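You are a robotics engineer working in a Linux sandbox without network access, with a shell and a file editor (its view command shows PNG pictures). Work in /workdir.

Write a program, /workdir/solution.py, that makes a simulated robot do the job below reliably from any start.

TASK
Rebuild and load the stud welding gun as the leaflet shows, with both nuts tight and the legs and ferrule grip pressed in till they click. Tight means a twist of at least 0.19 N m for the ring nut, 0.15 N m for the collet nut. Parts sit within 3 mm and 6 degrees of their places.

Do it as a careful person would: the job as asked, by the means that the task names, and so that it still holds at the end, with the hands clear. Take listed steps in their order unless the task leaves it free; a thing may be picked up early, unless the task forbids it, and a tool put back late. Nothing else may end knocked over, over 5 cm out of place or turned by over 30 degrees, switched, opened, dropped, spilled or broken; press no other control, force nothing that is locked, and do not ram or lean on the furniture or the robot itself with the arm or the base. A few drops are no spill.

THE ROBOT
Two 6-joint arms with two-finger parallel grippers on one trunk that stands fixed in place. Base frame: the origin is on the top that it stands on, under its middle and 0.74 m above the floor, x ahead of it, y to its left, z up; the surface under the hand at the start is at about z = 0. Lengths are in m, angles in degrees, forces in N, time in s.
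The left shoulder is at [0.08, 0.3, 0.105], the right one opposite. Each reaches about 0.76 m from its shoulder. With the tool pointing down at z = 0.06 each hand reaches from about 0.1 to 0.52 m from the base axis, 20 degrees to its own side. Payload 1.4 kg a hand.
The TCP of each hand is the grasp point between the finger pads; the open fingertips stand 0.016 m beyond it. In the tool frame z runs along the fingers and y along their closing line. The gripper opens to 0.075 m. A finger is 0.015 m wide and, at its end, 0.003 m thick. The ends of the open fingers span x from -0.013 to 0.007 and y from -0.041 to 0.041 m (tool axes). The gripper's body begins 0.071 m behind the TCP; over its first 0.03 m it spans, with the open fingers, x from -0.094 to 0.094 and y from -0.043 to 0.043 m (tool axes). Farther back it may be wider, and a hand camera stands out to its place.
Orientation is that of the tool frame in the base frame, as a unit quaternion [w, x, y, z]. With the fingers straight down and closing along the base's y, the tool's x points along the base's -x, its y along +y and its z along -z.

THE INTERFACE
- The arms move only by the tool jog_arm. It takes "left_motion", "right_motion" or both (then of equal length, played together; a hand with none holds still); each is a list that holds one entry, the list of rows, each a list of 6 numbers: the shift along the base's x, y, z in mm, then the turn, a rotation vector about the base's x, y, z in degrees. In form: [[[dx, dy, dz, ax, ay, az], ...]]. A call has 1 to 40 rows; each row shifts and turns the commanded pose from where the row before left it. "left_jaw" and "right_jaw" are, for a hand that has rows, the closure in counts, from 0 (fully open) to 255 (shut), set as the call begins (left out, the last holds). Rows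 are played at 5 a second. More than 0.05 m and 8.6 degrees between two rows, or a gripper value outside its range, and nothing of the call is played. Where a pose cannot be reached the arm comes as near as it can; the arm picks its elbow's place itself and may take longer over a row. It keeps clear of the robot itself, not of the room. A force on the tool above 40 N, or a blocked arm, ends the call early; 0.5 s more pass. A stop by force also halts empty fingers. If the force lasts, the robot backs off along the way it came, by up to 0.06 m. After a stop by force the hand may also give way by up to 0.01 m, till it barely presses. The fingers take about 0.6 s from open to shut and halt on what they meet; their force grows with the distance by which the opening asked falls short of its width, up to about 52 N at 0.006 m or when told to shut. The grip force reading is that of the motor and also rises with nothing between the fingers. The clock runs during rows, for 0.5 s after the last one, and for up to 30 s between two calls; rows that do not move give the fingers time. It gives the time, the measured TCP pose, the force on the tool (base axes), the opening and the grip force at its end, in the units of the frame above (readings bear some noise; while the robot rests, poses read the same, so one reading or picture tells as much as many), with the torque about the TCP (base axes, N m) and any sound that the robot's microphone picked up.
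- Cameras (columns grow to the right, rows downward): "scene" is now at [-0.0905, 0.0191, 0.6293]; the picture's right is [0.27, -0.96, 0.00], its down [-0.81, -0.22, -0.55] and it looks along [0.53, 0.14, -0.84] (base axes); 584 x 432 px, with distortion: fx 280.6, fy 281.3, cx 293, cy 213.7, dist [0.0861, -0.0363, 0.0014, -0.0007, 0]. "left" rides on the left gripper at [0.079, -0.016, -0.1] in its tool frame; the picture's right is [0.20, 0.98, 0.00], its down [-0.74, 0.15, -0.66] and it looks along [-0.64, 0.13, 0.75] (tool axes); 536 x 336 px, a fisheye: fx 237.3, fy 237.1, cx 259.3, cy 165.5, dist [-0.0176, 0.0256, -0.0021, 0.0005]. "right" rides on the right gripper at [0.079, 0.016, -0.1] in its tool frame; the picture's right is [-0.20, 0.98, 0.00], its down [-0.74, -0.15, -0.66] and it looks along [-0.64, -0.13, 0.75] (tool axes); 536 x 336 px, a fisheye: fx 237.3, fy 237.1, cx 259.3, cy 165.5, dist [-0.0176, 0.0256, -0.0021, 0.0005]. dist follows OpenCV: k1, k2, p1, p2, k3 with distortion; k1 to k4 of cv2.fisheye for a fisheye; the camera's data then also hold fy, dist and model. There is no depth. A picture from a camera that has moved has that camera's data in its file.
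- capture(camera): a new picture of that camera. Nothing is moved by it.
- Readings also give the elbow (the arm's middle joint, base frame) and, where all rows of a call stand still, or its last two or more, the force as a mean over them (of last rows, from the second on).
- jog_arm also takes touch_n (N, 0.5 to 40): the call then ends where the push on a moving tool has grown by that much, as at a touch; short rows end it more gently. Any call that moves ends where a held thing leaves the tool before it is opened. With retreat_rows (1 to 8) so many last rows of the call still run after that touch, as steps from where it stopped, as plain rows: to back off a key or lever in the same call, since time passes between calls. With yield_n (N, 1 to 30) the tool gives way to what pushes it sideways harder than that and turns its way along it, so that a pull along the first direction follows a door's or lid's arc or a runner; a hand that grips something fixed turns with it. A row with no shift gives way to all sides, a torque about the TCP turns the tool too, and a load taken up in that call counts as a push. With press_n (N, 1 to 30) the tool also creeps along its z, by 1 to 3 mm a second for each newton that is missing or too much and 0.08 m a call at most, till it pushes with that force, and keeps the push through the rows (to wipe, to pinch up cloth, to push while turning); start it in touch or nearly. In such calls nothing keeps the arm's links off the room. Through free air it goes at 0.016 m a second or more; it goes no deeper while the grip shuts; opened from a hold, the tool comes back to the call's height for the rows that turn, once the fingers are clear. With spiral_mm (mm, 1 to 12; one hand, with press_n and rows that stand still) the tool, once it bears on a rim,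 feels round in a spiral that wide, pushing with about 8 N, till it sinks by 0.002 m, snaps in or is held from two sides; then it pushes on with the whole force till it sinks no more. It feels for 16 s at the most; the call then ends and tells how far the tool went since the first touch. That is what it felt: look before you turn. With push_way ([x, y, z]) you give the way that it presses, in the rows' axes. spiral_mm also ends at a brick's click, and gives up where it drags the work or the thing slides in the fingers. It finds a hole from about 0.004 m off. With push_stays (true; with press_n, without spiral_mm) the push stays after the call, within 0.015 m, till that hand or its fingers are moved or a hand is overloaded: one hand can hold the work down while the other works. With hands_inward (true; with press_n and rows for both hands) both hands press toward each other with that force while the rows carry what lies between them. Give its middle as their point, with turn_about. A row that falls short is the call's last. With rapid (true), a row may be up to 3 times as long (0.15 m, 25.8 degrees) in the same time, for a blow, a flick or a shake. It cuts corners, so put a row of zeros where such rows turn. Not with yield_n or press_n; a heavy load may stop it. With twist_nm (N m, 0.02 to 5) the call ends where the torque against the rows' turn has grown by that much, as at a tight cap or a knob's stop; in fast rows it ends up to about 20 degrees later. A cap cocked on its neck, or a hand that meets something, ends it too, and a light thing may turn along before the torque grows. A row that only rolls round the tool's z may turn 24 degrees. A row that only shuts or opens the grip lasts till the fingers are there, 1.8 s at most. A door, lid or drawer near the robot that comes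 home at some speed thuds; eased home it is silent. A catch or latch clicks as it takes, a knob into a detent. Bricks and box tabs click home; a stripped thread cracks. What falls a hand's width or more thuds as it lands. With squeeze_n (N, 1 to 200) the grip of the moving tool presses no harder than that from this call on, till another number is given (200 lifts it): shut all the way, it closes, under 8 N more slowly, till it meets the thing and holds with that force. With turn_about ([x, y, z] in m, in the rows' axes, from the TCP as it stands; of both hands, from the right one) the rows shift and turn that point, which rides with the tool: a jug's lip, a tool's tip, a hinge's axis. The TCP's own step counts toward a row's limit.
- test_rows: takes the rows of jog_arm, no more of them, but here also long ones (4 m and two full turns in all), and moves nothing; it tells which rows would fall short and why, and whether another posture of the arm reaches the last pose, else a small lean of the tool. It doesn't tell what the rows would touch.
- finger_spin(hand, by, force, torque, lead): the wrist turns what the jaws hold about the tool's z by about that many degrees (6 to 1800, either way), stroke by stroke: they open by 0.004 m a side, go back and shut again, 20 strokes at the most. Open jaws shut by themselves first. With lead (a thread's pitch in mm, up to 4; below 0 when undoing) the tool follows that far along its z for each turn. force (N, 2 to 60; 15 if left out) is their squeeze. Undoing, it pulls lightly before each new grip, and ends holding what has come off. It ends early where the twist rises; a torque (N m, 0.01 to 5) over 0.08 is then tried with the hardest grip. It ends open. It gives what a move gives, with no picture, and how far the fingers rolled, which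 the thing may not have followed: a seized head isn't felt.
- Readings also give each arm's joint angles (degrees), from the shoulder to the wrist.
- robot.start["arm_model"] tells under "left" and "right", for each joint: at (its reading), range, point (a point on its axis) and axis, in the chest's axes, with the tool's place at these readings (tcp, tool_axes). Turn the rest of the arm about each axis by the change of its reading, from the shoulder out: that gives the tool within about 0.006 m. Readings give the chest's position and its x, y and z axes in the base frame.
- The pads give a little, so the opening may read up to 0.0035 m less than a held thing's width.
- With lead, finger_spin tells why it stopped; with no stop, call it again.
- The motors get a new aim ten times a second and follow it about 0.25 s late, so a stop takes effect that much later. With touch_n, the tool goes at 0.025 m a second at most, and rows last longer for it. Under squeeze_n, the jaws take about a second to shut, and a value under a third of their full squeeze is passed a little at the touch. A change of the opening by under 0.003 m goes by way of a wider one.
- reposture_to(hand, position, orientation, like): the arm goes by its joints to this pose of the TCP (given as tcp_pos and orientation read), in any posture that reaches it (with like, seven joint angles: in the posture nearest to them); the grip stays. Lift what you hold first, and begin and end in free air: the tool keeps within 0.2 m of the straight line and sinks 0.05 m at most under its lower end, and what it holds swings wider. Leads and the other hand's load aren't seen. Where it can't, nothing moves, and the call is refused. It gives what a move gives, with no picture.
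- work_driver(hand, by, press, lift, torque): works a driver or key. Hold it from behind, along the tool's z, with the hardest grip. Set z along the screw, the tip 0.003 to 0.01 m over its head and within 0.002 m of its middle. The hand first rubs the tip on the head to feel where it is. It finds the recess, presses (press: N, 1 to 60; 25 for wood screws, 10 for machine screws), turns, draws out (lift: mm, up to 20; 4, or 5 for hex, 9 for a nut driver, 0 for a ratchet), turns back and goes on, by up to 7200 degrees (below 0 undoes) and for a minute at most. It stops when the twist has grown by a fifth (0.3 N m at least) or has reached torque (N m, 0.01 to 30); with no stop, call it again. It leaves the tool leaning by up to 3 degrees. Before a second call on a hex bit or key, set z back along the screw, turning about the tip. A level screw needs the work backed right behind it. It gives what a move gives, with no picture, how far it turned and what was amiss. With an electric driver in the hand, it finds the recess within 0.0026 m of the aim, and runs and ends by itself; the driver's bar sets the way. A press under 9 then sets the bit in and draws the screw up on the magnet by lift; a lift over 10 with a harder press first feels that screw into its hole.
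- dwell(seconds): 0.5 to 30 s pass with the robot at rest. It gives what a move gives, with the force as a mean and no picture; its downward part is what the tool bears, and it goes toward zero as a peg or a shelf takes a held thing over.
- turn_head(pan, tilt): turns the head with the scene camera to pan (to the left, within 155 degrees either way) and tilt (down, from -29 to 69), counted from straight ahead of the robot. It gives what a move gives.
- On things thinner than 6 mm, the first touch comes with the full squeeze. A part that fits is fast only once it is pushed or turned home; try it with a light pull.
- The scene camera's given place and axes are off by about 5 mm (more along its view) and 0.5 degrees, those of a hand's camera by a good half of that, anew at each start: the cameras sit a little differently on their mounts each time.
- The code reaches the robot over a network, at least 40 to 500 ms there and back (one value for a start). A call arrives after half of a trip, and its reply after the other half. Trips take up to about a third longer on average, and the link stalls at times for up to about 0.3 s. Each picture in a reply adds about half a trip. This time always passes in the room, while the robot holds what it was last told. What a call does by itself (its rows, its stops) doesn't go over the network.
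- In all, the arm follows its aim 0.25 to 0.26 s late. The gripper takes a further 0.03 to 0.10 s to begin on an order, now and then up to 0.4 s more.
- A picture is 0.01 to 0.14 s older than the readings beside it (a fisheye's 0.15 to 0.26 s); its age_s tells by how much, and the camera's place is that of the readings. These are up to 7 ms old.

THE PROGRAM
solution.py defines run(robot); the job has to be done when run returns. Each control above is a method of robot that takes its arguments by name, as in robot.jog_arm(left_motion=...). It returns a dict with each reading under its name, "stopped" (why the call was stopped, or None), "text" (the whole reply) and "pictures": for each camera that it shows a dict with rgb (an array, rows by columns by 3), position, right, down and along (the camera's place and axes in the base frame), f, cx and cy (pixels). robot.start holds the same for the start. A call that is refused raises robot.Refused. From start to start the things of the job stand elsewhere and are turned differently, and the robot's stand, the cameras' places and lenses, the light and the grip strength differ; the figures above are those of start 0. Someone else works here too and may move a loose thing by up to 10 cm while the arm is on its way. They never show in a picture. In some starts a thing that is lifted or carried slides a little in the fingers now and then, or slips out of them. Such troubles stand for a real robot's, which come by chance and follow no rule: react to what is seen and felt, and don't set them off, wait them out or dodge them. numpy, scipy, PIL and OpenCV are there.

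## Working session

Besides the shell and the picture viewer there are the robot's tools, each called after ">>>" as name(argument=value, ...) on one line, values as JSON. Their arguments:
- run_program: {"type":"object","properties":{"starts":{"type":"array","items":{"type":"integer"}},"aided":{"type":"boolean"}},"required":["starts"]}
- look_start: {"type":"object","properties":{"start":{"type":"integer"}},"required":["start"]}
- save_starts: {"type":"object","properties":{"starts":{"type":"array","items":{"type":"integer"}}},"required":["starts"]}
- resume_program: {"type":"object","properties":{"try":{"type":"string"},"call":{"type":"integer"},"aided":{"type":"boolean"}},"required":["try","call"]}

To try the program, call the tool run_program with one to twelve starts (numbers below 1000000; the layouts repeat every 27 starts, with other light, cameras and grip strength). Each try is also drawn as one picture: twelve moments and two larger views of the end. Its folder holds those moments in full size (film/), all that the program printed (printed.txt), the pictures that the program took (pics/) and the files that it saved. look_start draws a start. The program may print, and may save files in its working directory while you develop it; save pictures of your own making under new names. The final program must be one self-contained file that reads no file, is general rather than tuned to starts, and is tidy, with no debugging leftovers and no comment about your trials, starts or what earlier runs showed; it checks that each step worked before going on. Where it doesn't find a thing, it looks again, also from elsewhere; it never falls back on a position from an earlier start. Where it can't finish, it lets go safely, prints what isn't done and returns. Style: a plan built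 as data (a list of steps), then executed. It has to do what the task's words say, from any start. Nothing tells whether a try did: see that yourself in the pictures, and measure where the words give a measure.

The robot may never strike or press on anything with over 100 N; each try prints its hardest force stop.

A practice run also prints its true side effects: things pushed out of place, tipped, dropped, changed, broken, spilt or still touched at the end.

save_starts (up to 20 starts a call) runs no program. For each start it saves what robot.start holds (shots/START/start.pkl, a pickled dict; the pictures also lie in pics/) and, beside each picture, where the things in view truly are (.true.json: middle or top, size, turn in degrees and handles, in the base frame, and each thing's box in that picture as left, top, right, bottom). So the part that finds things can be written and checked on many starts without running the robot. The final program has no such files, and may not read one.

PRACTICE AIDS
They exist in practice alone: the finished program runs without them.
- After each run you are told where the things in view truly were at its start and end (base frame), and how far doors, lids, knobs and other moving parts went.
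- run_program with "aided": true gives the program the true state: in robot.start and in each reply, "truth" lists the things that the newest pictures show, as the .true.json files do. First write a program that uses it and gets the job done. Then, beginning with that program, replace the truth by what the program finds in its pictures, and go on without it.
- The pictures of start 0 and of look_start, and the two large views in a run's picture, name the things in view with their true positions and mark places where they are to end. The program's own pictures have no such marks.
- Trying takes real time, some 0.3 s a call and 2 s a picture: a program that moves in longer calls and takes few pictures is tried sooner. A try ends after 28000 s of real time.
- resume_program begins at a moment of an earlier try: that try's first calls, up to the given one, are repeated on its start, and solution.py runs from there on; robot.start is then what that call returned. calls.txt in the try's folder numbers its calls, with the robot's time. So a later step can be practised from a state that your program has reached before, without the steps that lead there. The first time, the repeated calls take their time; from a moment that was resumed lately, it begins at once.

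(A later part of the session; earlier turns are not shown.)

```bash
cd /workdir && cat src/handling.py src/fitting.py
```

```text
from search import *

# ---------------------------------------------------------------- taking and leaving parts

SLID = np.array([2.5, 0.05, 2.5, 0.1, 6, 3])


def headroom(part, tool):
    """How far the fingertips have to rise from a grasp to be over the part."""
    top = apply(part.pose, np.concatenate([solid.corners for solid in part.shape]))[:, 2].max()
    return top - apply(tool, (1.5, 0, 15.6))[2] + 5


def contact(part):
    """In the frame of a held part: the middle of the pads, with z up the part and y across the pads."""
    tool = inv(part.local)
    across = unit(tool[:3, 1] * [1, 1, 0])
    height = np.clip(apply(tool, (1.5, 0, 10))[2], 0, part.kind.height)
    return pose(height * UP, np.column_stack([np.cross(across, UP), across, UP]))


def centre_in_fingers(part):
    """Takes in that flat pads hold a round part midway between them, with its axis along their faces."""
    at, axis = apply(part.local, contact(part)[:3, 3]), part.local[:3, 2]
    centred = shifted(turned(part.local, np.cross(axis, axis * [1, 0, 1]) / RAD, at), [0, -at[1], 0])
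    part.tie(part.parent, centred, [1e3, 0.15, 1e3, 0.3, 1e3, 1e3], contact(part))


def spans(arm, part):
    return -4 < arm.width - part.kind.width < 2.5


def check_width(arm, part):
    if not spans(arm, part):
        raise Trouble(f"the {part.name} is not between the fingers")


def close_on(arm, part):
    arm.grip(part.kind.squeeze)
    check_width(arm, part)
    part.ride(arm.wrist)
    arm.load, part.seat = part, None
    part.loosen([0.4, 3, 0.4, 2, 1.0, 1.5], contact(part))
    centre_in_fingers(part)


def check_hold(view, part):
    """Measures a held part, allowing for its having slid in the fingers."""
    belief = view.world.belief
    fits = [(view.find(part, spread(slid, contact(part))), slid) for slid in (SLID, 3 * SLID)]
    fit, slid = max(fits, key=lambda found: found[0].trust - found[1][0] / 100 if found[0] else -1)
    if fit is None or fit.trust < 0.3:
        raise Trouble(f"the {part.name} is not seen in the fingers")
    expected = fit.weights @ belief.doubt(view.camera, part) @ fit.weights.T + np.eye(6)
    if fit.values @ np.linalg.solve(expected, fit.values) > 20:
        part.loosen(slid, contact(part))
    belief.fuse(view.camera, part, fit.weights, fit.values)


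def take(world, part, move):
    """Grips the part where it is and lifts it, unless it is in the gun already."""
    arm, grasp = move.arm, inv(part.pose) @ move.tool
    planned = {other: other.position for other in world.parts.values() if other.loose}
    way, support = present_place(part).way_out(move.tool), part.parent
    clear = min(headroom(part, move.tool) / way[2], 0.9)

    def over(share):
        return shifted(part.pose @ grasp, share * way)

    def sight():
        view = world.look(arm.side)
        if not view.measure(part):
            part.lose()
        return view

    def must_be_there():
        if not part.found:
            raise Trouble(f"the {part.name} is not where it was")

    def retreat():
        if arm.load is None:
            arm.open_to(move.width)
            arm.glide(over(1), 6, free=False)

    travel(world, arm, over(1), move.width)
    if support is None:
        part.unsettle(4, 4)
    take_stock(sight())
    must_be_there()
    for other in world.parts.values():
        if other.loose and norm(other.position - planned.get(other, np.inf)) > 12 and (
                other is part or norm(other.position - part.position) < 130):
            raise Trouble(f"the {other.name} has moved")
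    with undone_by(retreat):
        arm.glide(over(clear), 6)
        sight()
        must_be_there()
        arm.settle(over(clear), 1.8, tries=2)
        arm.glide(over(0.02), 4)
        world.look(arm.side).measure(part)
        arm.settle(over(0), 0.8, tries=3)
        close_on(arm, part)
    if support is not world.gun:
        arm.glide(shifted(arm.pose, way * min(1, 40 / norm(way))), 5)
    check_width(arm, part)
    check_hold(world.look(arm.side), part)


def let_go(arm, part, support):
    arm.relax()
    part.ride(support)
    arm.load = None
    arm.open_to(part.kind.width + 7)


def backed_off(arm, tool, distance):
    """The pose from drawing the open fingers away in their own plane, as steeply as the arm can."""
    back = np.cross(UP, tool[:3, 1])
    goals = np.array([shifted(tool, distance * (np.cos(slope) * UP + np.sin(slope) * back))
                      for slope in np.arange(0, 80, 15) * RAD])
    return goals[joint_room(arm.side, arm.wrist.joints_for(goals)).clip(None, 2).argmax()]


def set_down(world, arm, places):
    """Puts the held part down on the table, at the best of the places."""
    part = arm.load
    grasp = inv(part.local)[None]
    options = [(*hold_costs(world, part, arm, place, grasp, 8, 0.5), place) for place in places]
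    costs, poses, place = min(options, key=lambda option: option[0][0])
    if not np.isfinite(costs[0]):
        raise Trouble(f"there is no room to put the {part.name} down")
    way = place.way_out(poses[0] @ grasp[0])
    travel(world, arm, shifted(poses[0] @ grasp[0], way))
    check_hold(world.look(arm.side), part)
    arm.glide(shifted(poses[0] @ inv(part.local), 6 * UP), 6)
    arm.glide(shifted(poses[0] @ inv(part.local), -1.5 * UP), 2, free=False, push=arm.give(-UP, point=part.position))
    let_go(arm, part, None)
    part.put(poses[0], FIXED)
    part.unsettle(3, 3)
    arm.glide(shifted(arm.pose, way), 6)
    if not world.look(arm.side).measure(part):
        part.lose()
from handling import *

# ---------------------------------------------------------------- fitting a part into the gun


@dataclass
class Gate:
    """The height of a part's foot where it has to go into (way 1) or over (way -1) other parts, or the gun."""
    height: float
    way: int
    hosts: tuple


def into(height, *hosts):
    return Gate(height, 1, hosts)


def over(height, *hosts):
    return Gate(height, -1, hosts)


def seen_seated(world, part, seat, proud=1.8):
    """Looks with both hands for the part at its seat in the gun or above it; tells whether it is there."""
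    part.put(shifted(seat, UP), [1, 1, 3, 1.5, 1.5, 2], world.gun)
    if not any([world.look(side).measure(part) for side in SIDES]):
        part.lose()
        return False
    miss = inv(seat) @ part.local
    return norm(miss[:2, 3]) < 2.5 and miss[2, 3] < proud and lean(miss) < 5


@dataclass
class Fitting:
    """A part goes down through its gates to rest (mm over the table) at (0, y) of the gun.

    It is let go drop above that, or pressed in till it clicks."""
    name: str
    rest: float
    gates: list
    y: float = 0
    yaw: float = 0
    click: bool = False
    drop: float = 0

    def __str__(self):
        return f"fitting the {self.name}"

    def place(self, world):
        height = self.rest + self.drop
        return Place(world.gun, pose((0, self.y, height), rot_z(self.yaw)), self.gates[0].height - height + 14, 0)

    def fetch(self, world, part, place):
        """Gets the part into a hand that can bring it to its place, by way of the table if need be."""
        for _ in range(4):
            if isinstance(part.parent, Wrist):
                arm = world.arms[part.parent.side]
                costs, poses = hold_costs(world, part, arm, place, inv(part.local)[None], 7, 0)
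                if np.isfinite(costs[0]):
                    return arm, poses[0]
                set_down(world, arm, free_spots(world, part))
            if not part.found:
                locate(world, part)
            move = next_move(world, part, place)
            stand_by(world, world.other(move.arm), [move.tool, move.end])
            take(world, part, move)
            if move.place is not place:
                set_down(world, move.arm, [move.place])
        raise Trouble(f"no hand gets a good hold of the {part.name}")

    def do(self, world):
        part = world.parts[self.name]
        if not world.setbacks:
            world.rig.clicked = False
        Insertion(world, part, self, *self.fetch(world, part, self.place(world))).run()


class Insertion:
    """Guides a held part through its gates, watched by the cameras of both hands."""

    def __init__(self, world, part, fitting, arm, goal):
        self.world, self.part, self.fitting, self.arm = world, part, fitting, arm
        self.yaw = bearing((inv(world.gun.pose) @ goal)[:, 0])
        self.gate = fitting.gates[0]

    @property
    def hosts(self):
        return [self.world.parts[name] for name in self.gate.hosts]

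    @property
    def height(self):
        return apply(inv(self.world.gun.pose), self.part.position)[2]

    @property
    def engaged(self):
        x, y, z = apply(inv(self.world.gun.pose), self.part.position)
        return np.hypot(x, y - self.fitting.y) < 6 and z < self.fitting.gates[0].height + 8

    def tool(self, height, aside=(0, 0, 0), tilt=(0, 0, 0)):
        """The tool's pose that puts the part's foot so high on the axis of the gate."""
        gun = self.world.gun.pose
        axes = [inv(gun) @ host.pose for host in self.hosts] or [pose((0, self.fitting.y, 0))]
        points = np.array([T[:3, 3] + T[:3, 2] * (self.gate.height - T[2, 3]) / T[2, 2] for T in axes])
        yaw = self.yaw + (wrap(bearing(points[0] - points[1]) - self.yaw, 180) if len(points) == 2 else 0)
        goal = shifted(gun @ pose((*points.mean(0)[:2], height), rot_z(yaw)), aside)
        return turned(goal, tilt, goal[:3, 3]) @ inv(self.part.local)

    def inspect(self, disturbed=True):
        check_width(self.arm, self.part)
        if disturbed:
            self.part.loosen([0.4, 0.05, 0.4, 0.1, 1.5, 0.7], contact(self.part))
            for host in self.hosts:
                host.sway()
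        for arm in self.arm, self.world.other(self.arm):
            view = self.world.look(arm.side)
            if arm is self.arm:
                check_hold(view, self.part)
            else:
                view.measure(self.part)
            for host in self.hosts:
                view.measure(host)

    def move_to(self, height, force=0.0, mm=2.0):
        push = self.arm.give(-force * UP, point=self.part.position)
        self.arm.glide(self.tool(height), mm, 2, push=push, free=False)

    def line_up(self):
        arm, level = self.arm, self.gate.height
        travel(self.world, arm, self.tool(level + 14))
        stand_by(self.world, self.world.other(arm), [self.tool(level)])
        self.inspect()
        arm.glide(self.tool(level + 6), 3)
        self.inspect(disturbed=False)
        arm.settle(self.tool(level + 4), 0.5, self.part.local[:3, 3], tries=2)

    def go_straight(self):
        if self.height > self.gate.height + 12:
            self.move_to(self.gate.height + 4, mm=4)
        self.move_to(self.gate.height - 4)

    def go_slanted(self, side):
        """Tips the part so that the rims overlap, drags it till they catch, and stands it up."""
        arm, level = self.arm, self.gate.height
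        way = side * unit((self.part if self.part.kind.period == 180 else arm).pose[:3, 1] * [1, 1, 0])
        tilt = 5.5 * self.gate.way * np.cross(UP, way)
        for _ in range(2):
            arm.glide(self.tool(level + 4, -1.5 * way, tilt), 3, 3, free=False)
        arm.glide(self.tool(level - 1, -1.5 * way, tilt), 2, free=False)
        centred = arm.joints_along([self.tool(level - 1, tilt=tilt)])[0] + arm.bias
        arm.play([centred + arm.give(drag * way - 2.2 * UP, point=self.part.position)
                  for drag in np.linspace(0, 1.5, 7)])
        self.move_to(level - 5, 2)

    def enter(self, gate):
        self.gate = gate
        for attempt in range(7):
            if attempt > 0:
                self.move_to(gate.height + 6, mm=3)
                self.inspect()
            self.go_slanted((-1) ** (attempt - 1)) if attempt % 3 else self.go_straight()
            if self.height > gate.height - 2.5:
                self.move_to(gate.height - 3, 2.5)
            if self.height < gate.height - 2.5:
                return
        raise Trouble(f"the {self.part.name} does not go in")

    def go_down(self):
        """Lowers the part to its seat; one that clicks is pressed till it does."""
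        level, click = self.fitting.rest + self.fitting.drop, self.fitting.click
        for force in (2, 4, 6, 9) if click else (0 if self.fitting.drop else 2, 4, 6):
            with suppress(Trouble):
                self.move_to(level - click * (force > 2), force, mm=3)
            if self.world.rig.clicked if click else self.height < level + 1.8:
                return
        if self.height > level + 5:
            raise Trouble(f"the {self.part.name} sticks above its seat")

    def withdraw(self):
        if self.engaged and spans(self.arm, self.part):
            self.move_to(self.fitting.gates[0].height + 12, mm=3)

    def run(self):
        world, arm, part, fitting = self.world, self.arm, self.part, self.fitting
        with undone_by(self.withdraw):
            if not self.engaged:
                self.line_up()
            for gate in fitting.gates:
                if self.height > gate.height - 2.5:
                    self.enter(gate)
            self.go_down()
        clear = headroom(part, arm.pose)
        let_go(arm, part, world.gun)
        arm.glide(backed_off(arm, arm.pose, max(clear + 3, 25)), 6, free=False)
        seat = pose((0, fitting.y, fitting.rest), rot_z(self.yaw))
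        shows = fitting.rest + part.kind.height > BOSS_TOP
        if shows and not seen_seated(world, part, seat, 7 if fitting.click else 2):
            raise Trouble(f"the {part.name} is not in its seat")
        if fitting.click and not world.rig.clicked:
            raise Trouble(f"the {part.name} did not click")
        part.seat_at(seat, world.gun)
```

```bash
cd /workdir && cat src/screwing.py src/plan.py; cat tmp/show.py tmp/ed.py dev.py
```

```text
from fitting import *

# ---------------------------------------------------------------- tightening a nut


@dataclass
class Tightening:
    """A nut is screwed down to rest (mm over the table), till it bears a twist (N m) well above needed."""
    name: str
    rest: float
    pitch: float
    needed: float

    def __str__(self):
        return f"tightening the {self.name}"

    def do(self, world):
        Strokes(world, world.parts[self.name], self).run()


class Strokes:
    """Turns a nut clockwise about the gun's axis, with a new grip for each stroke."""

    YAWS = np.arange(-270, 271, 6)
    PUSH = 2.5

    def __init__(self, world, nut, tightening):
        self.world, self.nut, self.tightening = world, nut, tightening
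        self.arm, self.slant, self.first, self.last = self.widest_stroke()
        self.yaw, self.turned, self.start = (self.first + self.last) / 2 + 18, 0.0, nut.seat[2, 3]

    def widest_stroke(self):
        found = []
        for arm in self.world.arms.values():
            space = Space(self.world, arm, self.nut.kind.width + 10, ignore=[self.nut], alone=True)
            for slant in range(0, 41, 5):
                tools = np.array([self.tool(yaw, slant, self.tightening.rest) for yaw in self.YAWS])
                free = np.isfinite(posture_costs(space, tools, 6, spare=3))
                ends = np.flatnonzero(np.diff(np.concatenate([[0], free, [0]]))).reshape(-1, 2)
                away = norm(arm.pose[:3, 3] - self.nut.position)
                found += [(min(6 * (b - a), 220) - slant - away / 8, arm, slant, self.YAWS[b - 1], self.YAWS[a])
                          for a, b in ends if b - a > 5]
        if not found:
            raise Trouble(f"no arm has room to turn the {self.nut.name}")
        return max(found, key=lambda stroke: stroke[0])[1:]

    def height(self, turned):
        return max(self.start - turned / 360 * self.tightening.pitch, self.tightening.rest)

    def tool(self, yaw, slant, height):
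        return self.world.gun.pose @ pose(height * UP) @ holding(self.nut.kind.tips[0], yaw, slant)

    def arc(self, to, step):
        """Joint angles that swing the hand round the axis from its present yaw."""
        return self.arm.joints_along([self.tool(yaw, self.slant, self.height(self.turned + max(self.yaw - yaw, 0)))
                                      for yaw in between(self.yaw, to, step)])

    def read_yaw(self):
        yaw = bearing(np.cross((inv(self.world.gun.pose) @ self.arm.pose)[:3, 1], UP))
        return self.yaw + wrap(yaw - self.yaw)

    def turn(self, to, step, **options):
        """Turns the gripped nut; tells whether it went without a stop."""
        push = self.arm.give(-self.PUSH * UP, point=self.nut.position)
        done = self.arm.follow(self.arc(to, step), push=push, free=False, **options)
        before, self.yaw = self.yaw, (self.yaw + to) / 2
        self.yaw = self.read_yaw()
        self.turned += before - self.yaw
        return done

    def grip(self):
        self.world.look(self.arm.side)
        self.arm.settle(self.tool(self.yaw, self.slant, self.height(self.turned)), 1.0, tries=2)
        self.arm.grip(200)
        check_width(self.arm, self.nut)

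    def release(self):
        self.arm.relax()
        self.arm.open_to(self.nut.kind.width + 10)

    def regrip(self):
        self.release()
        self.arm.must_follow(self.arc(self.first, 7.5))
        self.yaw = self.first
        self.grip()

    def wrench(self):
        """Leads the hand by a few degrees at a time, which bounds the twist; tells whether the nut is tight."""
        for nudge in range(14):
            if self.yaw < self.last + 6:
                self.regrip()
            self.turn(self.yaw - 5, 2.5, rest=2)
            twist_read = self.world.rig.reply[self.arm.side + "_ft_torque"][2]
            if twist_read > 2 * self.tightening.needed + 0.05:
                return True
            if nudge > 0 and twist_read < 0.15:
                break
        return False

    def screw(self):
        expected = (self.start - self.tightening.rest) / self.tightening.pitch * 360
        for _ in range(int((expected + 900) / (self.first - self.last)) + 4):
            if self.yaw < self.last + 12:
                self.regrip()
            if not self.turn(self.last, 6, twist_nm=self.tightening.needed + 0.1) and self.wrench():
                return
        raise Trouble(f"the {self.nut.name} does not get tight")

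    def leave(self):
        self.nut.seat_at(pose(self.height(self.turned) * UP), self.world.gun)
        self.release()
        self.arm.glide(backed_off(self.arm, self.arm.pose, 35), 6, free=False)

    def run(self):
        world, arm, nut, tightening = self.world, self.arm, self.nut, self.tightening
        busy = [self.tool(yaw, self.slant, self.start) for yaw in (self.first, self.last, self.yaw)]
        stand_by(world, world.other(arm), busy)
        travel(world, arm, backed_off(arm, busy[-1], 35), nut.kind.width + 10)
        world.look(arm.side)
        with undone_by(self.leave):
            arm.glide(self.tool(self.yaw, self.slant, self.start), 4)
            self.grip()
            self.screw()
        self.leave()
        seat = pose(tightening.rest * UP)
        seated = seen_seated(world, nut, seat)
        nut.seat_at(seat if seated or not nut.found else pose(nut.local[2, 3] * UP), world.gun)
        if not seated:
            raise Trouble(f"the {nut.name} is not down on its seat")
from screwing import *

LEGS = ("first gun leg", "second gun leg")
PLAN = [
    Survey(),
    Fitting("plunge spring", 90, [into(125)], drop=24),
    Fitting("gun piston", 112, [into(125)]),
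    Fitting("ring nut", 119.7, [over(170, "gun piston"), over(159, "gun piston"), over(125)]),
    Tightening("ring nut", 115, 1.6, 0.19),
    Fitting("dust bellows", 131, [over(170, "gun piston"), over(159, "gun piston")]),
    Fitting("stud collet", 154, [into(170, "gun piston")]),
    Fitting("collet nut", 161.3, [over(192, "stud collet"), over(179, "stud collet"), over(170, "stud collet")]),
    Tightening("collet nut", 158, 1.1, 0.15),
    Fitting("long weld stud", 173, [into(192, "stud collet")]),
    Fitting("first gun leg", 90, [into(114)], y=LEG_SPAN, click=True),
    Fitting("second gun leg", 90, [into(114)], y=-LEG_SPAN, click=True),
    Fitting("foot plate", 194.5, [over(223, *LEGS), over(208, *LEGS)], yaw=90),
    Fitting("ferrule grip", 194.5, [over(223, "long weld stud"), over(213, "foot plate"), into(205, "foot plate")], click=True),
    Fitting("ceramic ferrule", 206, [over(223, "long weld stud"), into(214.5, "ferrule grip")], drop=2),
]
ATTEMPTS = 8


def regroup(world):
    """After a trouble: finds out what the hands still hold, and makes room for a new attempt."""
    for arm in world.arms.values():
        arm.relax()
        if arm.load is not None and not spans(arm, arm.load):
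            arm.load.lose()
            arm.load = None
    if world.setbacks > 1 and world.gun.found:
        for arm in world.arms.values():
            with suppress(Trouble):
                if arm.load is None and world.setbacks % 3 == 0:
                    arm.wrist.forget(0.4)
                    calibrate(world, arm)
                park(world, arm)


def carry_out(world, step):
    """Does one step of the plan, trying again after a trouble; tells whether it is done."""
    for world.setbacks in range(ATTEMPTS):
        try:
            if world.setbacks:
                regroup(world)
            step.do(world)
            return True
        except (Trouble, ValueError) as trouble:
            print(f"While {step}: {trouble}.")
    return False


def stand_down(world):
    """Puts down what a hand still holds, and takes both hands clear."""
    for arm in world.arms.values():
        with suppress(Trouble):
            if arm.load is not None:
                set_down(world, arm, free_spots(world, arm.load))
    for arm in world.arms.values():
        with suppress(Trouble):
            park(world, arm)


def run(robot):
    world = World(robot)
    left = list(PLAN)
    while left and carry_out(world, left[0]):
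        left.pop(0)
    stand_down(world)
    print("Not done: " + ", ".join(map(str, left)) + "." if left else "The gun is rebuilt and loaded.")
import sys
from dev import *
def pic(r):
    p=Picture.__new__(Picture);p.rgb=r['rgb'];p.fisheye=r['data'][4];return p
def full(r):
    g,f,c,k,fe=r['data'];return Picture(dict(right=g[:3,0],down=g[:3,1],along=g[:3,2],position=g[:3,3]/1000,rgb=r['rgb'],f=f[0],fy=f[1],cx=c[0],cy=c[1],dist=k[:5 if not fe else 4],model='fisheye' if fe else None))
def show(L,idx,cols=3,half=(100,75),out=600,dots=True,centre=None,path='/workdir/tmp/a.png'):
    ims=[]
    for i in idx:
        r=L[i];pts=[f[2] for f in r['fits'] if f[0]!='fingers'] if dots else []
        if r['cam']=='scene': im=overlay(pic(r),pts,centre=(292,216),half=(292,292*half[1]/half[0]),out=out,gain=1.3)
        else: im=overlay(pic(r),pts,centre=centre or (268,135),half=half,out=out,gain=1.3)
        ims.append(im)
    sheet(ims,cols,path,labels=['%d %s %s'%(i,L[i]['cam'],L[i]['tag']) for i in idx])
def table(L,idx=None):
    for i in idx or range(len(L)):
        r=L[i];print(i,r['cam'],r['tag'],r['call'],' '.join('%s:%.2f%s'%(f[0].split()[-1][:6],f[1],np.round(f[3],1).tolist() if f[0]!='fingers' and '-v' in sys.argv else '') for f in r['fits']))
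if __name__=='__main__':
    a=[x for x in sys.argv[1:] if x[0]!='-'];run=glob.glob('/workdir/runs/%s*'%a[0])[0] if a and a[0]!='last' else None;L=load(run)
    idx=[j for x in a[1:] for j in (range(int(x.split(':')[0]),min(len(L),int(x.split(':')[1]))) if ':' in x else [int(x)])]
    if '-t' in sys.argv or not idx: table(L,idx)
    if idx: show(L,idx,dots='-n' not in sys.argv,**(dict(half=(260,165),out=620,centre=(260,166)) if '-w' in sys.argv else {}))
def sub(f,a,b):
    f='/workdir/src/'+f+'.py';s=open(f).read();assert s.count(a)==1,(f,a,s.count(a));open(f,'w').write(s.replace(a,b))
def cut(f,a,b,new):
    f='/workdir/src/'+f+'.py';s=open(f).read();assert s.count(a)==1,(f,a,s.count(a));i=s.index(a);j=len(s) if b is None else s.index(b,i+1);open(f,'w').write(s[:i]+new+s[j:])
import sys,json,pickle,glob
sys.path.insert(0,'/workdir/src');sys.path.insert(0,'/workdir')
from geo import *
from view import *
np.set_printoptions(precision=2,suppress=True,linewidth=170)
def truth(s): 
    T={}
    for t in json.load(open(f'/workdir/shots/{s}/pics/000_scene.true.json'))['things']:
        n=t['name']
        if n in T: n+='2'
        T[n]=pose([t['centre'][0]*1000,t['centre'][1]*1000,t['foot_top_z'][0]*1000],rot_z(t['yaw']))
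    st=T['long weld stud'];T['rack']=pose(st[:3,3]*[1,1,0],st[:3,:3]@rot_z(90));T['gun']=T['rack']@pose([-50,245,0])
    return T
def start(s): return pickle.load(open(f'/workdir/shots/{s}/start.pkl','rb'))
def overlay(pic,pts,scale=4,centre=None,half=None,out=None,flip=None,gain=1):
    allp=np.concatenate([p for p in pts if len(p)]) if centre is None else None
    if centre is None:
        lo,hi=allp.min(0),allp.max(0);centre=(lo+hi)/2;half=(hi-lo).max()/2*1.1+6
    if np.isscalar(half): half=(half,half)
    if out is not None: scale=out/(2*half[0])
    W,H=int(2*half[0]*scale),int(2*half[1]*scale);s=-scale if (pic.fisheye if flip is None else flip) else scale
    M=np.array([[s,0,W/2-s*centre[0]],[0,s,H/2-s*centre[1]]])
    im=cv2.warpAffine(pic.rgb,M,(W,H),flags=cv2.INTER_CUBIC)
    if gain!=1: im=(255*(im/255.)**(1/gain)).astype(np.uint8)
    cols=[(0,255,0),(255,0,255),(0,255,255),(255,255,0),(255,0,0)]
    for k,p in enumerate(pts):
        for u in (p@M[:,:2].T+M[:,2] if len(p) else []):
            cv2.circle(im,(int(u[0]*16),int(u[1]*16)),14,cols[k%5],-1,cv2.LINE_AA,4)
    return im
def fit6(pic,shape,T,bodies=(),prior=None,spreads=(5,4,3,2,1.5,1,.8,.7),spacing=2):
    T0=T;L=np.diag(1/np.array(prior if prior is not None else [20,20,20,6,6,6.])**2)
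    for k,s in enumerate(spreads):
        if k%2==0: o=Outline(pic,shape,T,bodies,spacing)
        if len(o)<5: return T,0,o
        for _ in range(2):
            u,n=o.project(T);J=o.jacobian(T,u,n);r,w=o.match(u,n,s);W=w/(s*s)
            d=np.linalg.solve(J.T@(J*W[:,None])+L,J.T@(W*r)-L@untwist(inv(T0)@T));T=T@twist(d)
    return T,w.mean(),o
def slide(pic,o,T,reach=30):
    u,n=o.project(T);g=cv2.GaussianBlur(pic.tones,(0,0),0.9)
    gx=cv2.Sobel(g,cv2.CV_32F,1,0)/8;gy=cv2.Sobel(g,cv2.CV_32F,0,1)/8
    xx,xy,yy=(gx*gx).sum(2),(gx*gy).sum(2),(gy*gy).sum(2);F=np.dstack([xx-yy,2*xy])/(xx+yy+16)[...,None]
    S=np.stack(np.meshgrid(*[np.arange(-reach,reach+1.)]*2),-1).reshape(-1,2)
    v=pic.sample(u[:,None]+S,F);sc=(v[...,0]*(n[:,0]**2-n[:,1]**2)[:,None]+v[...,1]*(2*n[:,0]*n[:,1])[:,None]).mean(0)
    b=S[sc.argmax()];c=u.mean(0);r0,r1=pic.ray(c),pic.ray(c+b)
    return pose(R=rot(np.cross(r0,r1)/RAD))@T,sc.max()
```

```bash
cd /workdir && for s in 110 120 131; do echo == $s; grep -a '!!' runs/035_start$s/printed.txt | cut -c1-220; done; ./py tmp/show.py 035_start110 170:176 -t | cut -c1-200
```

```text
== 110
  !! c557 i161 the ferrule grip did not click @ carry_out do run [328  -2 196] true (329,0 z196-216 t0 y166) d=194.5c |ferrule t984
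  !! c578 i168 the ceramic ferrule is not where it was @ fetch take must_be_there [ -62 -292    0] true (424,-169 z0-16 t0 y51)
  !! c589 i172 the ceramic ferrule is not where it was @ fetch take must_be_there [ 419 -170    0] true (424,-169 z0-16 t0 y51)
  !! c599 i175 the ceramic ferrule is not where it was @ fetch take must_be_there [ 418 -171    0] true (424,-169 z0-16 t0 y51)
  !! c617 i182 the ceramic ferrule is not where it was @ fetch take must_be_there [ 418 -171    0] true (424,-169 z0-16 t0 y51)
  !! c633 i188 the ceramic ferrule is not where it was @ fetch take must_be_there [ 418 -171    0] true (424,-169 z0-16 t0 y51)
  !! c643 i191 the ceramic ferrule is not where it was @ fetch take must_be_there [ 418 -171    0] true (424,-169 z0-16 t0 y51)
  !! c661 i198 the ceramic ferrule is not where it was @ fetch take must_be_there [ 419 -172    0] true (424,-169 z0-16 t0 y51)
  !! c673 i201 the ceramic ferrule is not where it was @ fetch take must_be_there [ 418 -171    0] true (424,-169 z0-16 t0 y51)
== 120
  !! c75 i26 the ring nut has moved @ do fetch take [265 546   0] true (265,551 z0-16 t0 y32) d=118.5 |nut t200 1092 0.48 |bellows t318 d=130.4 |collet t367 d=153.9 |nut t405 d=160.3 |nut t446 1096 0.44 |stud t592 d=172.
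  !! c434 i126 the foot plate sticks above its seat @ run g go_down [332 146 238] true (332,147 z239-252 t1 y-91) d=194.4 |grip t828 205:205/198 d=195.6c |ferrule t895
  !! c499 i145 the ceramic ferrule is not where it was @ fetch take must_be_there [291  29   0] true (292,29 z0-16 t0 y56)
  !! c508 i148 the ceramic ferrule is not where it was @ fetch take must_be_there [290  29   0] true (292,29 z0-16 t0 y56) [! 511  row 25 (row 25: the arm can't take that pose from this posture; short by 0.008 m and 1.0 
  !! c521 i151 the ceramic ferrule is not where it was @ fetch take must_be_there [289  29   0] true (292,29 z0-16 t0 y56)
  !! c536 i156 the ceramic ferrule is not where it was @ fetch take must_be_there [290  29   0] true (292,29 z0-16 t0 y56)
  !! c547 i159 the ceramic ferrule is not where it was @ fetch take must_be_there [289  29   0] true (292,29 z0-16 t0 y56)
  !! c557 i162 the ceramic ferrule is not where it was @ fetch take must_be_there [288  29   0] true (292,29 z0-16 t0 y56)
  !! c572 i167 the ceramic ferrule is not where it was @ fetch take must_be_there [288  29   0] true (292,29 z0-16 t0 y56)
  !! c582 i170 the ceramic ferrule is not where it was @ fetch take must_be_there [288  29   0] true (292,29 z0-16 t0 y56)
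== 131
  !! c473 i143 the ceramic ferrule is not where it was @ fetch take must_be_there [419   8   0] true (426,5 z0-16 t0 y-157)
  !! c482 i146 the ceramic ferrule is not where it was @ fetch take must_be_there [420   9   0] true (426,5 z0-16 t0 y-157)
  !! c492 i149 the ceramic ferrule is not where it was @ fetch take must_be_there [419   9   0] true (426,5 z0-16 t0 y-157)
  !! c508 i154 the ceramic ferrule is not where it was @ fetch take must_be_there [-204 -439    0] true (426,5 z0-16 t0 y-157)
  !! c534 i165 the ceramic ferrule is not where it was @ fetch take must_be_there [419   8   0] true (426,5 z0-16 t0 y-157)
  !! c546 i168 the ceramic ferrule is not where it was @ fetch take must_be_there [419   9   0] true (426,5 z0-16 t0 y-157)
  !! c564 i175 the ceramic ferrule is not where it was @ fetch take must_be_there [419   9   0] true (426,5 z0-16 t0 y-157)
  !! c574 i178 the ceramic ferrule is not where it was @ fetch take must_be_there [419   8   0] true (426,5 z0-16 t0 y-157)
170 right ceramic ferrule 584 finger:0.64 finger:0.19 finger:0.25 finger:0.18 finger:0.28 finger:0.15 finger:0.14 finger:0.32 finger:0.16 finger:0.23 finger:0.18 finger:0.23 finger:0.21
171 right ceramic ferrule 586 finger:0.67 rack:0.55 rack:0.52 body:0.61 body:0.63 finger:0.70
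172 left ceramic ferrule 589 finger:0.48 body:0.66 body:0.70 rack:0.76 rack:0.76 ferrul:0.45 ferrul:0.47 ferrul:0.45
173 scene ceramic ferrule 594 body:0.73 rack:0.75 finger:0.50 finger:0.18 finger:0.16 finger:0.16 finger:0.22 finger:0.14 finger:0.11
174 right ceramic ferrule 596 finger:0.69 rack:0.76 rack:0.76 body:0.69 body:0.71 finger:0.70
175 right ceramic ferrule 599 finger:0.48 rack:0.74 rack:0.74 body:0.62 body:0.67 ferrul:0.41 ferrul:0.41 ferrul:0.41
```

View /workdir/tmp/a.png

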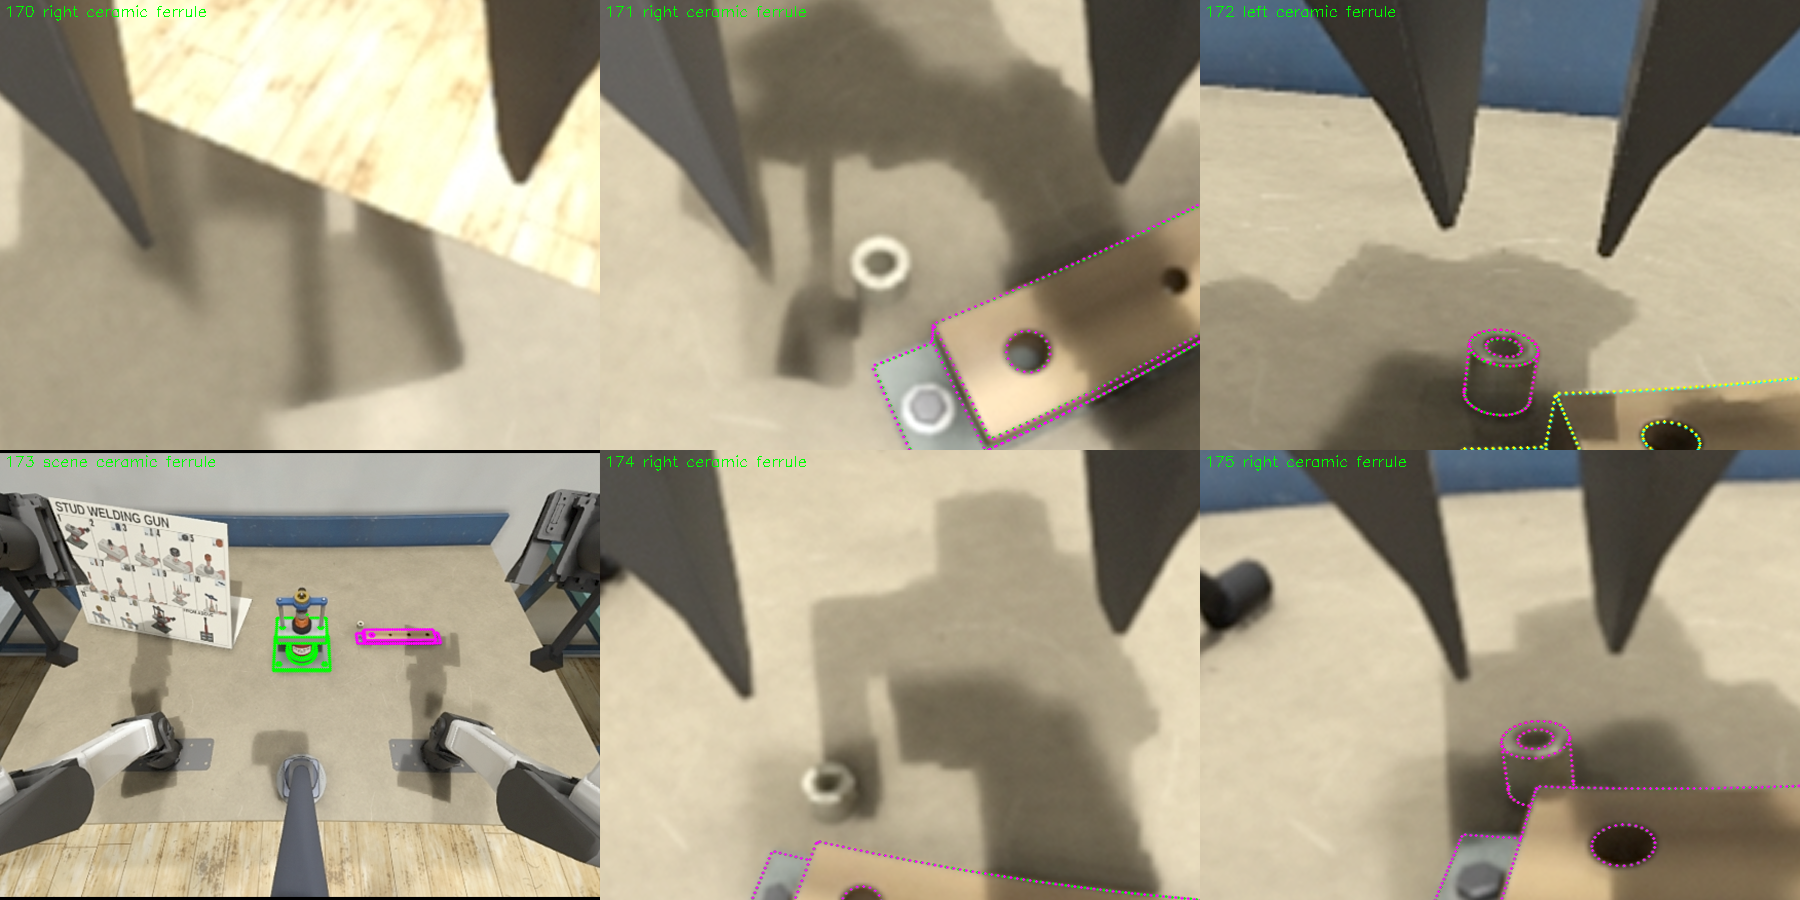

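```bash
cd /workdir && cat tmp/snaps.py; cat tmp/devworld.py 2>/dev/null || cat devworld.py; grep -a -o '!! c[0-9]* i[0-9]* [^@]*@[^[]*\[[^]]*\]' runs/035_start124/printed.txt | cut -c1-150; ./py tmp/show.py 035_start124 | sed -n 1,40p | cut -c1-130 | grep -v 'finger:0.[0-4].*finger:0.[0-4].*finger' 
```

```text
from dev import *
from devworld import *
Ls=pickle.load(open('/workdir/tmp/layouts.pkl','rb'));S0=start(0)
def picture(png,data):
    g,f,c,k,fe=data;return Picture(dict(right=g[:3,0],down=g[:3,1],along=g[:3,2],position=g[:3,3]/1000,rgb=cv2.imdecode(png,1),f=f[0],fy=f[1],cx=c[0],cy=c[1],dist=k[:5 if not fe else 4],model='fisheye' if fe else None))
BASE=World(Fake(S0));BASE.first_views=None;BASE=pickle.dumps(BASE)
def replay(snap,fresh=False,colours=None):
    c,st,png,data=snap;belief,cams,bodies,arms=pickle.loads(st);w=pickle.loads(BASE);p=picture(png,data);w.table_colours={} if colours is None else colours
    if fresh:
        w.head.local=p.given
        for k,(wr,q,wd) in arms.items(): a=w.arms[k];a.joints=a.wrist.joints=q;a.width=wd
    else:
        w.belief,w.cameras,w.bodies=belief,cams,bodies;w.gun,w.rack,w.leaflet,w.wall=bodies[:4];w.fixtures=bodies[:7];w.parts={b.name:b for b in bodies[7:]};w.head=cams['scene'].parent
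        for k,(wr,q,wd) in arms.items(): a=w.arms[k];a.wrist=wr;a.joints=q;a.width=wd
    for b in w.parts.values(): b.kind=KINDS[b.name]
    return w,View(w,c,p)
def runs(pre='033'): return [(int(d.split('start')[1]),pickle.load(open(d+'/snaps.pkl','rb'))) for d in sorted(glob.glob('/workdir/runs/%s*'%pre))]
def err(b,T): d=untwist(inv(T)@b.pose);return '%s(%.0f,%.0f,%.1f)'%('' if b.found else 'NO',d[0],d[1],d[5])
from plan import *
import dev
NAMES={'first gun leg':'gun leg','second gun leg':'gun leg2'}
class Fake:
    Refused=ValueError
    def __init__(s,start): s.start=start
def seed(w,T,noise=2):
    rng=np.random.default_rng(0);n=lambda T,a=1:T@twist(np.r_[rng.normal(size=2)*noise,0,0,0,rng.normal()*a*(noise>0)])
    w.gun.put(n(T['gun'],.5),upright(4,1.5));w.rack.put(n(T['rack'],.5),upright(4,1.5));w.leaflet.put(T['leaflet'],upright(4,1));w.wall.put(T['gun']@pose([447,0,0]),FIXED)
    for name,b in w.parts.items():
        if name in IN_RACK: b.put(pose(IN_RACK[name]),[.5,.5,.3,1,1,1e-3],w.rack)
        else:
            if name in T: b.put(n(T[name],2),upright(4,5 if KINDS[name].period else 0))
!! c22 i10 the plunge spring is not where it was @ fetch take must_be_there [230 234   0]
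!! c29 i12 the left arm was stopped @ park travel must_follow [185 283   0]
!! c47 i15 the plunge spring is not between the fingers @ take close_on check_width [182 285   0]
!! c72 i22 the plunge spring is not between the fingers @ take close_on check_width [184 294   0]
!! c89 i25 the plunge spring is not between the fingers @ take close_on check_width [178 294   0]
!! c109 i28 the plunge spring is not between the fingers @ take close_on check_width [178 292   0]
!! c138 i35 the plunge spring is not between the fingers @ take close_on check_width [180 292   0]
!! c155 i38 the plunge spring is not between the fingers @ take close_on check_width [179 296   0]
0 scene  0 
1 right  0 finger:0.82
2 left  0 finger:0.81
3 scene survey 4 body:0.73 body:0.72 body:0.37 body:0.71 body:0.29 body:0.21 body:0.35 body:0.25 body:0.72 rack:0.75 rack:0.74 rac
4 left survey 7 finger:0.80 body:0.69 body:0.68 rack:0.61 rack:0.37 piston:0.52 nut:0.92 bellow:0.87 nut:0.83 ferrul:0.89 finger:0
5 left survey 9 finger:0.81 body:0.72 body:0.72 rack:0.77 rack:0.78 nut:0.92 bellow:0.75 nut:0.71 grip:0.63 finger:0.47 finger:0.5
6 right survey 12 finger:0.78 body:0.71 body:0.71 rack:0.80 rack:0.80 spring:0.84 nut:0.93 bellow:0.76 collet:0.80 grip:0.61 finge
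7 right survey 14 finger:0.77 rack:0.60 body:0.72 body:0.72 piston:0.59 nut:0.64 collet:0.80 nut:0.80
8 scene survey 16 body:0.70 rack:0.60 spring:0.86 piston:0.53 nut:0.85 bellow:0.67 collet:0.84 nut:0.86 grip:0.58 ferrul:0.76
10 right plunge spring 22 finger:0.45 spring:0.26 spring:0.26 finger:0.60
11 scene plunge spring 25 body:0.53 rack:0.64 piston:0.53 nut:0.81 nut:0.86 plate:0.82 grip:0.59 ferrul:0.73
12 right plunge spring 27 finger:0.79 finger:0.65
13 right plunge spring 36 finger:0.48 spring:0.64 spring:0.65 spring:0.64
14 right plunge spring 38 finger:0.49 spring:0.51 spring:0.55
15 right plunge spring 41 finger:0.51 spring:0.41 spring:0.64
16 left plunge spring 52 finger:0.78 body:0.71 body:0.71 piston:0.84 nut:0.84 bellow:0.86 nut:0.84 plate:0.67 grip:0.69 ferrul:0.8
17 left plunge spring 54 finger:0.82 body:0.73 body:0.72 rack:0.77 rack:0.77 nut:0.90 bellow:0.78 collet:0.81 grip:0.66
18 right plunge spring 57 finger:0.75 body:0.73 body:0.73 rack:0.78 rack:0.78 spring:0.49 nut:0.88 collet:0.82 nut:0.82
19 right plunge spring 59 finger:0.74 body:0.71 body:0.70 rack:0.75 rack:0.76 nut:0.92 bellow:0.79 collet:0.82 nut:0.90 grip:0.54 
20 right plunge spring 63 finger:0.47 spring:0.56 spring:0.54 spring:0.55
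21 right plunge spring 65 finger:0.49 spring:0.53 spring:0.52
22 right plunge spring 68 finger:0.49 spring:0.47 spring:0.62
23 right plunge spring 79 finger:0.47 spring:0.62 spring:0.63 spring:0.62
24 right plunge spring 81 finger:0.48 spring:0.48 spring:0.54
25 right plunge spring 83 finger:0.47 spring:0.48 spring:0.57
26 right plunge spring 97 finger:0.46 spring:0.60 spring:0.60 spring:0.60
27 right plunge spring 99 finger:0.46 spring:0.53 spring:0.58
28 right plunge spring 103 finger:0.46 spring:0.48 spring:0.66
29 left plunge spring 115 finger:0.78 body:0.71 body:0.71 piston:0.85 nut:0.86 bellow:0.90 nut:0.85 plate:0.47 grip:0.65 ferrul:0.
30 left plunge spring 117 finger:0.82 body:0.71 body:0.71 rack:0.77 rack:0.77 nut:0.92 bellow:0.80 collet:0.84 grip:0.66
31 right plunge spring 120 finger:0.74 body:0.74 body:0.74 rack:0.78 rack:0.78 spring:0.43 nut:0.89 collet:0.80 nut:0.81
32 right plunge spring 122 finger:0.74 body:0.72 body:0.72 rack:0.77 rack:0.77 nut:0.92 bellow:0.80 collet:0.77 nut:0.82 grip:0.56
33 right plunge spring 126 finger:0.51 spring:0.58 spring:0.59 spring:0.58
34 right plunge spring 128 finger:0.52 spring:0.53 spring:0.56
35 right plunge spring 132 finger:0.53 spring:0.51 spring:0.56
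36 right plunge spring 145 finger:0.51 spring:0.62 spring:0.63 spring:0.62
37 right plunge spring 147 finger:0.52 spring:0.52 spring:0.54
38 right plunge spring 149 finger:0.52 spring:0.49 spring:0.52
```

```bash
cd /workdir && ./py tmp/show.py 035_start124 11 12 13 14 15 18 20 22 16 -w; grep -a -o 'true ([^)]*)' runs/035_start124/printed.txt | head -4; grep -a -i 'spring' runs/035_start124/printed.txt | tail -3 | cut -c1-200
```

```text
true (183,267 z0-22 t0 y89)
true (183,267 z0-22 t0 y89)
true (182,265 z0-22 t0 y89)
true (182,265 z0-22 t0 y89)
  !! c138 i35 the plunge spring is not between the fingers @ take close_on check_width [180 292   0] true (182,265 z0-22 t0 y89)
  !! c155 i38 the plunge spring is not between the fingers @ take close_on check_width [179 296   0] true (182,265 z0-22 t0 y89)
Not done: fitting the plunge spring, fitting the gun piston, fitting the ring nut, tightening the ring nut, fitting the dust bellows, fitting the stud collet, fitting the collet nut, tightening the co
```

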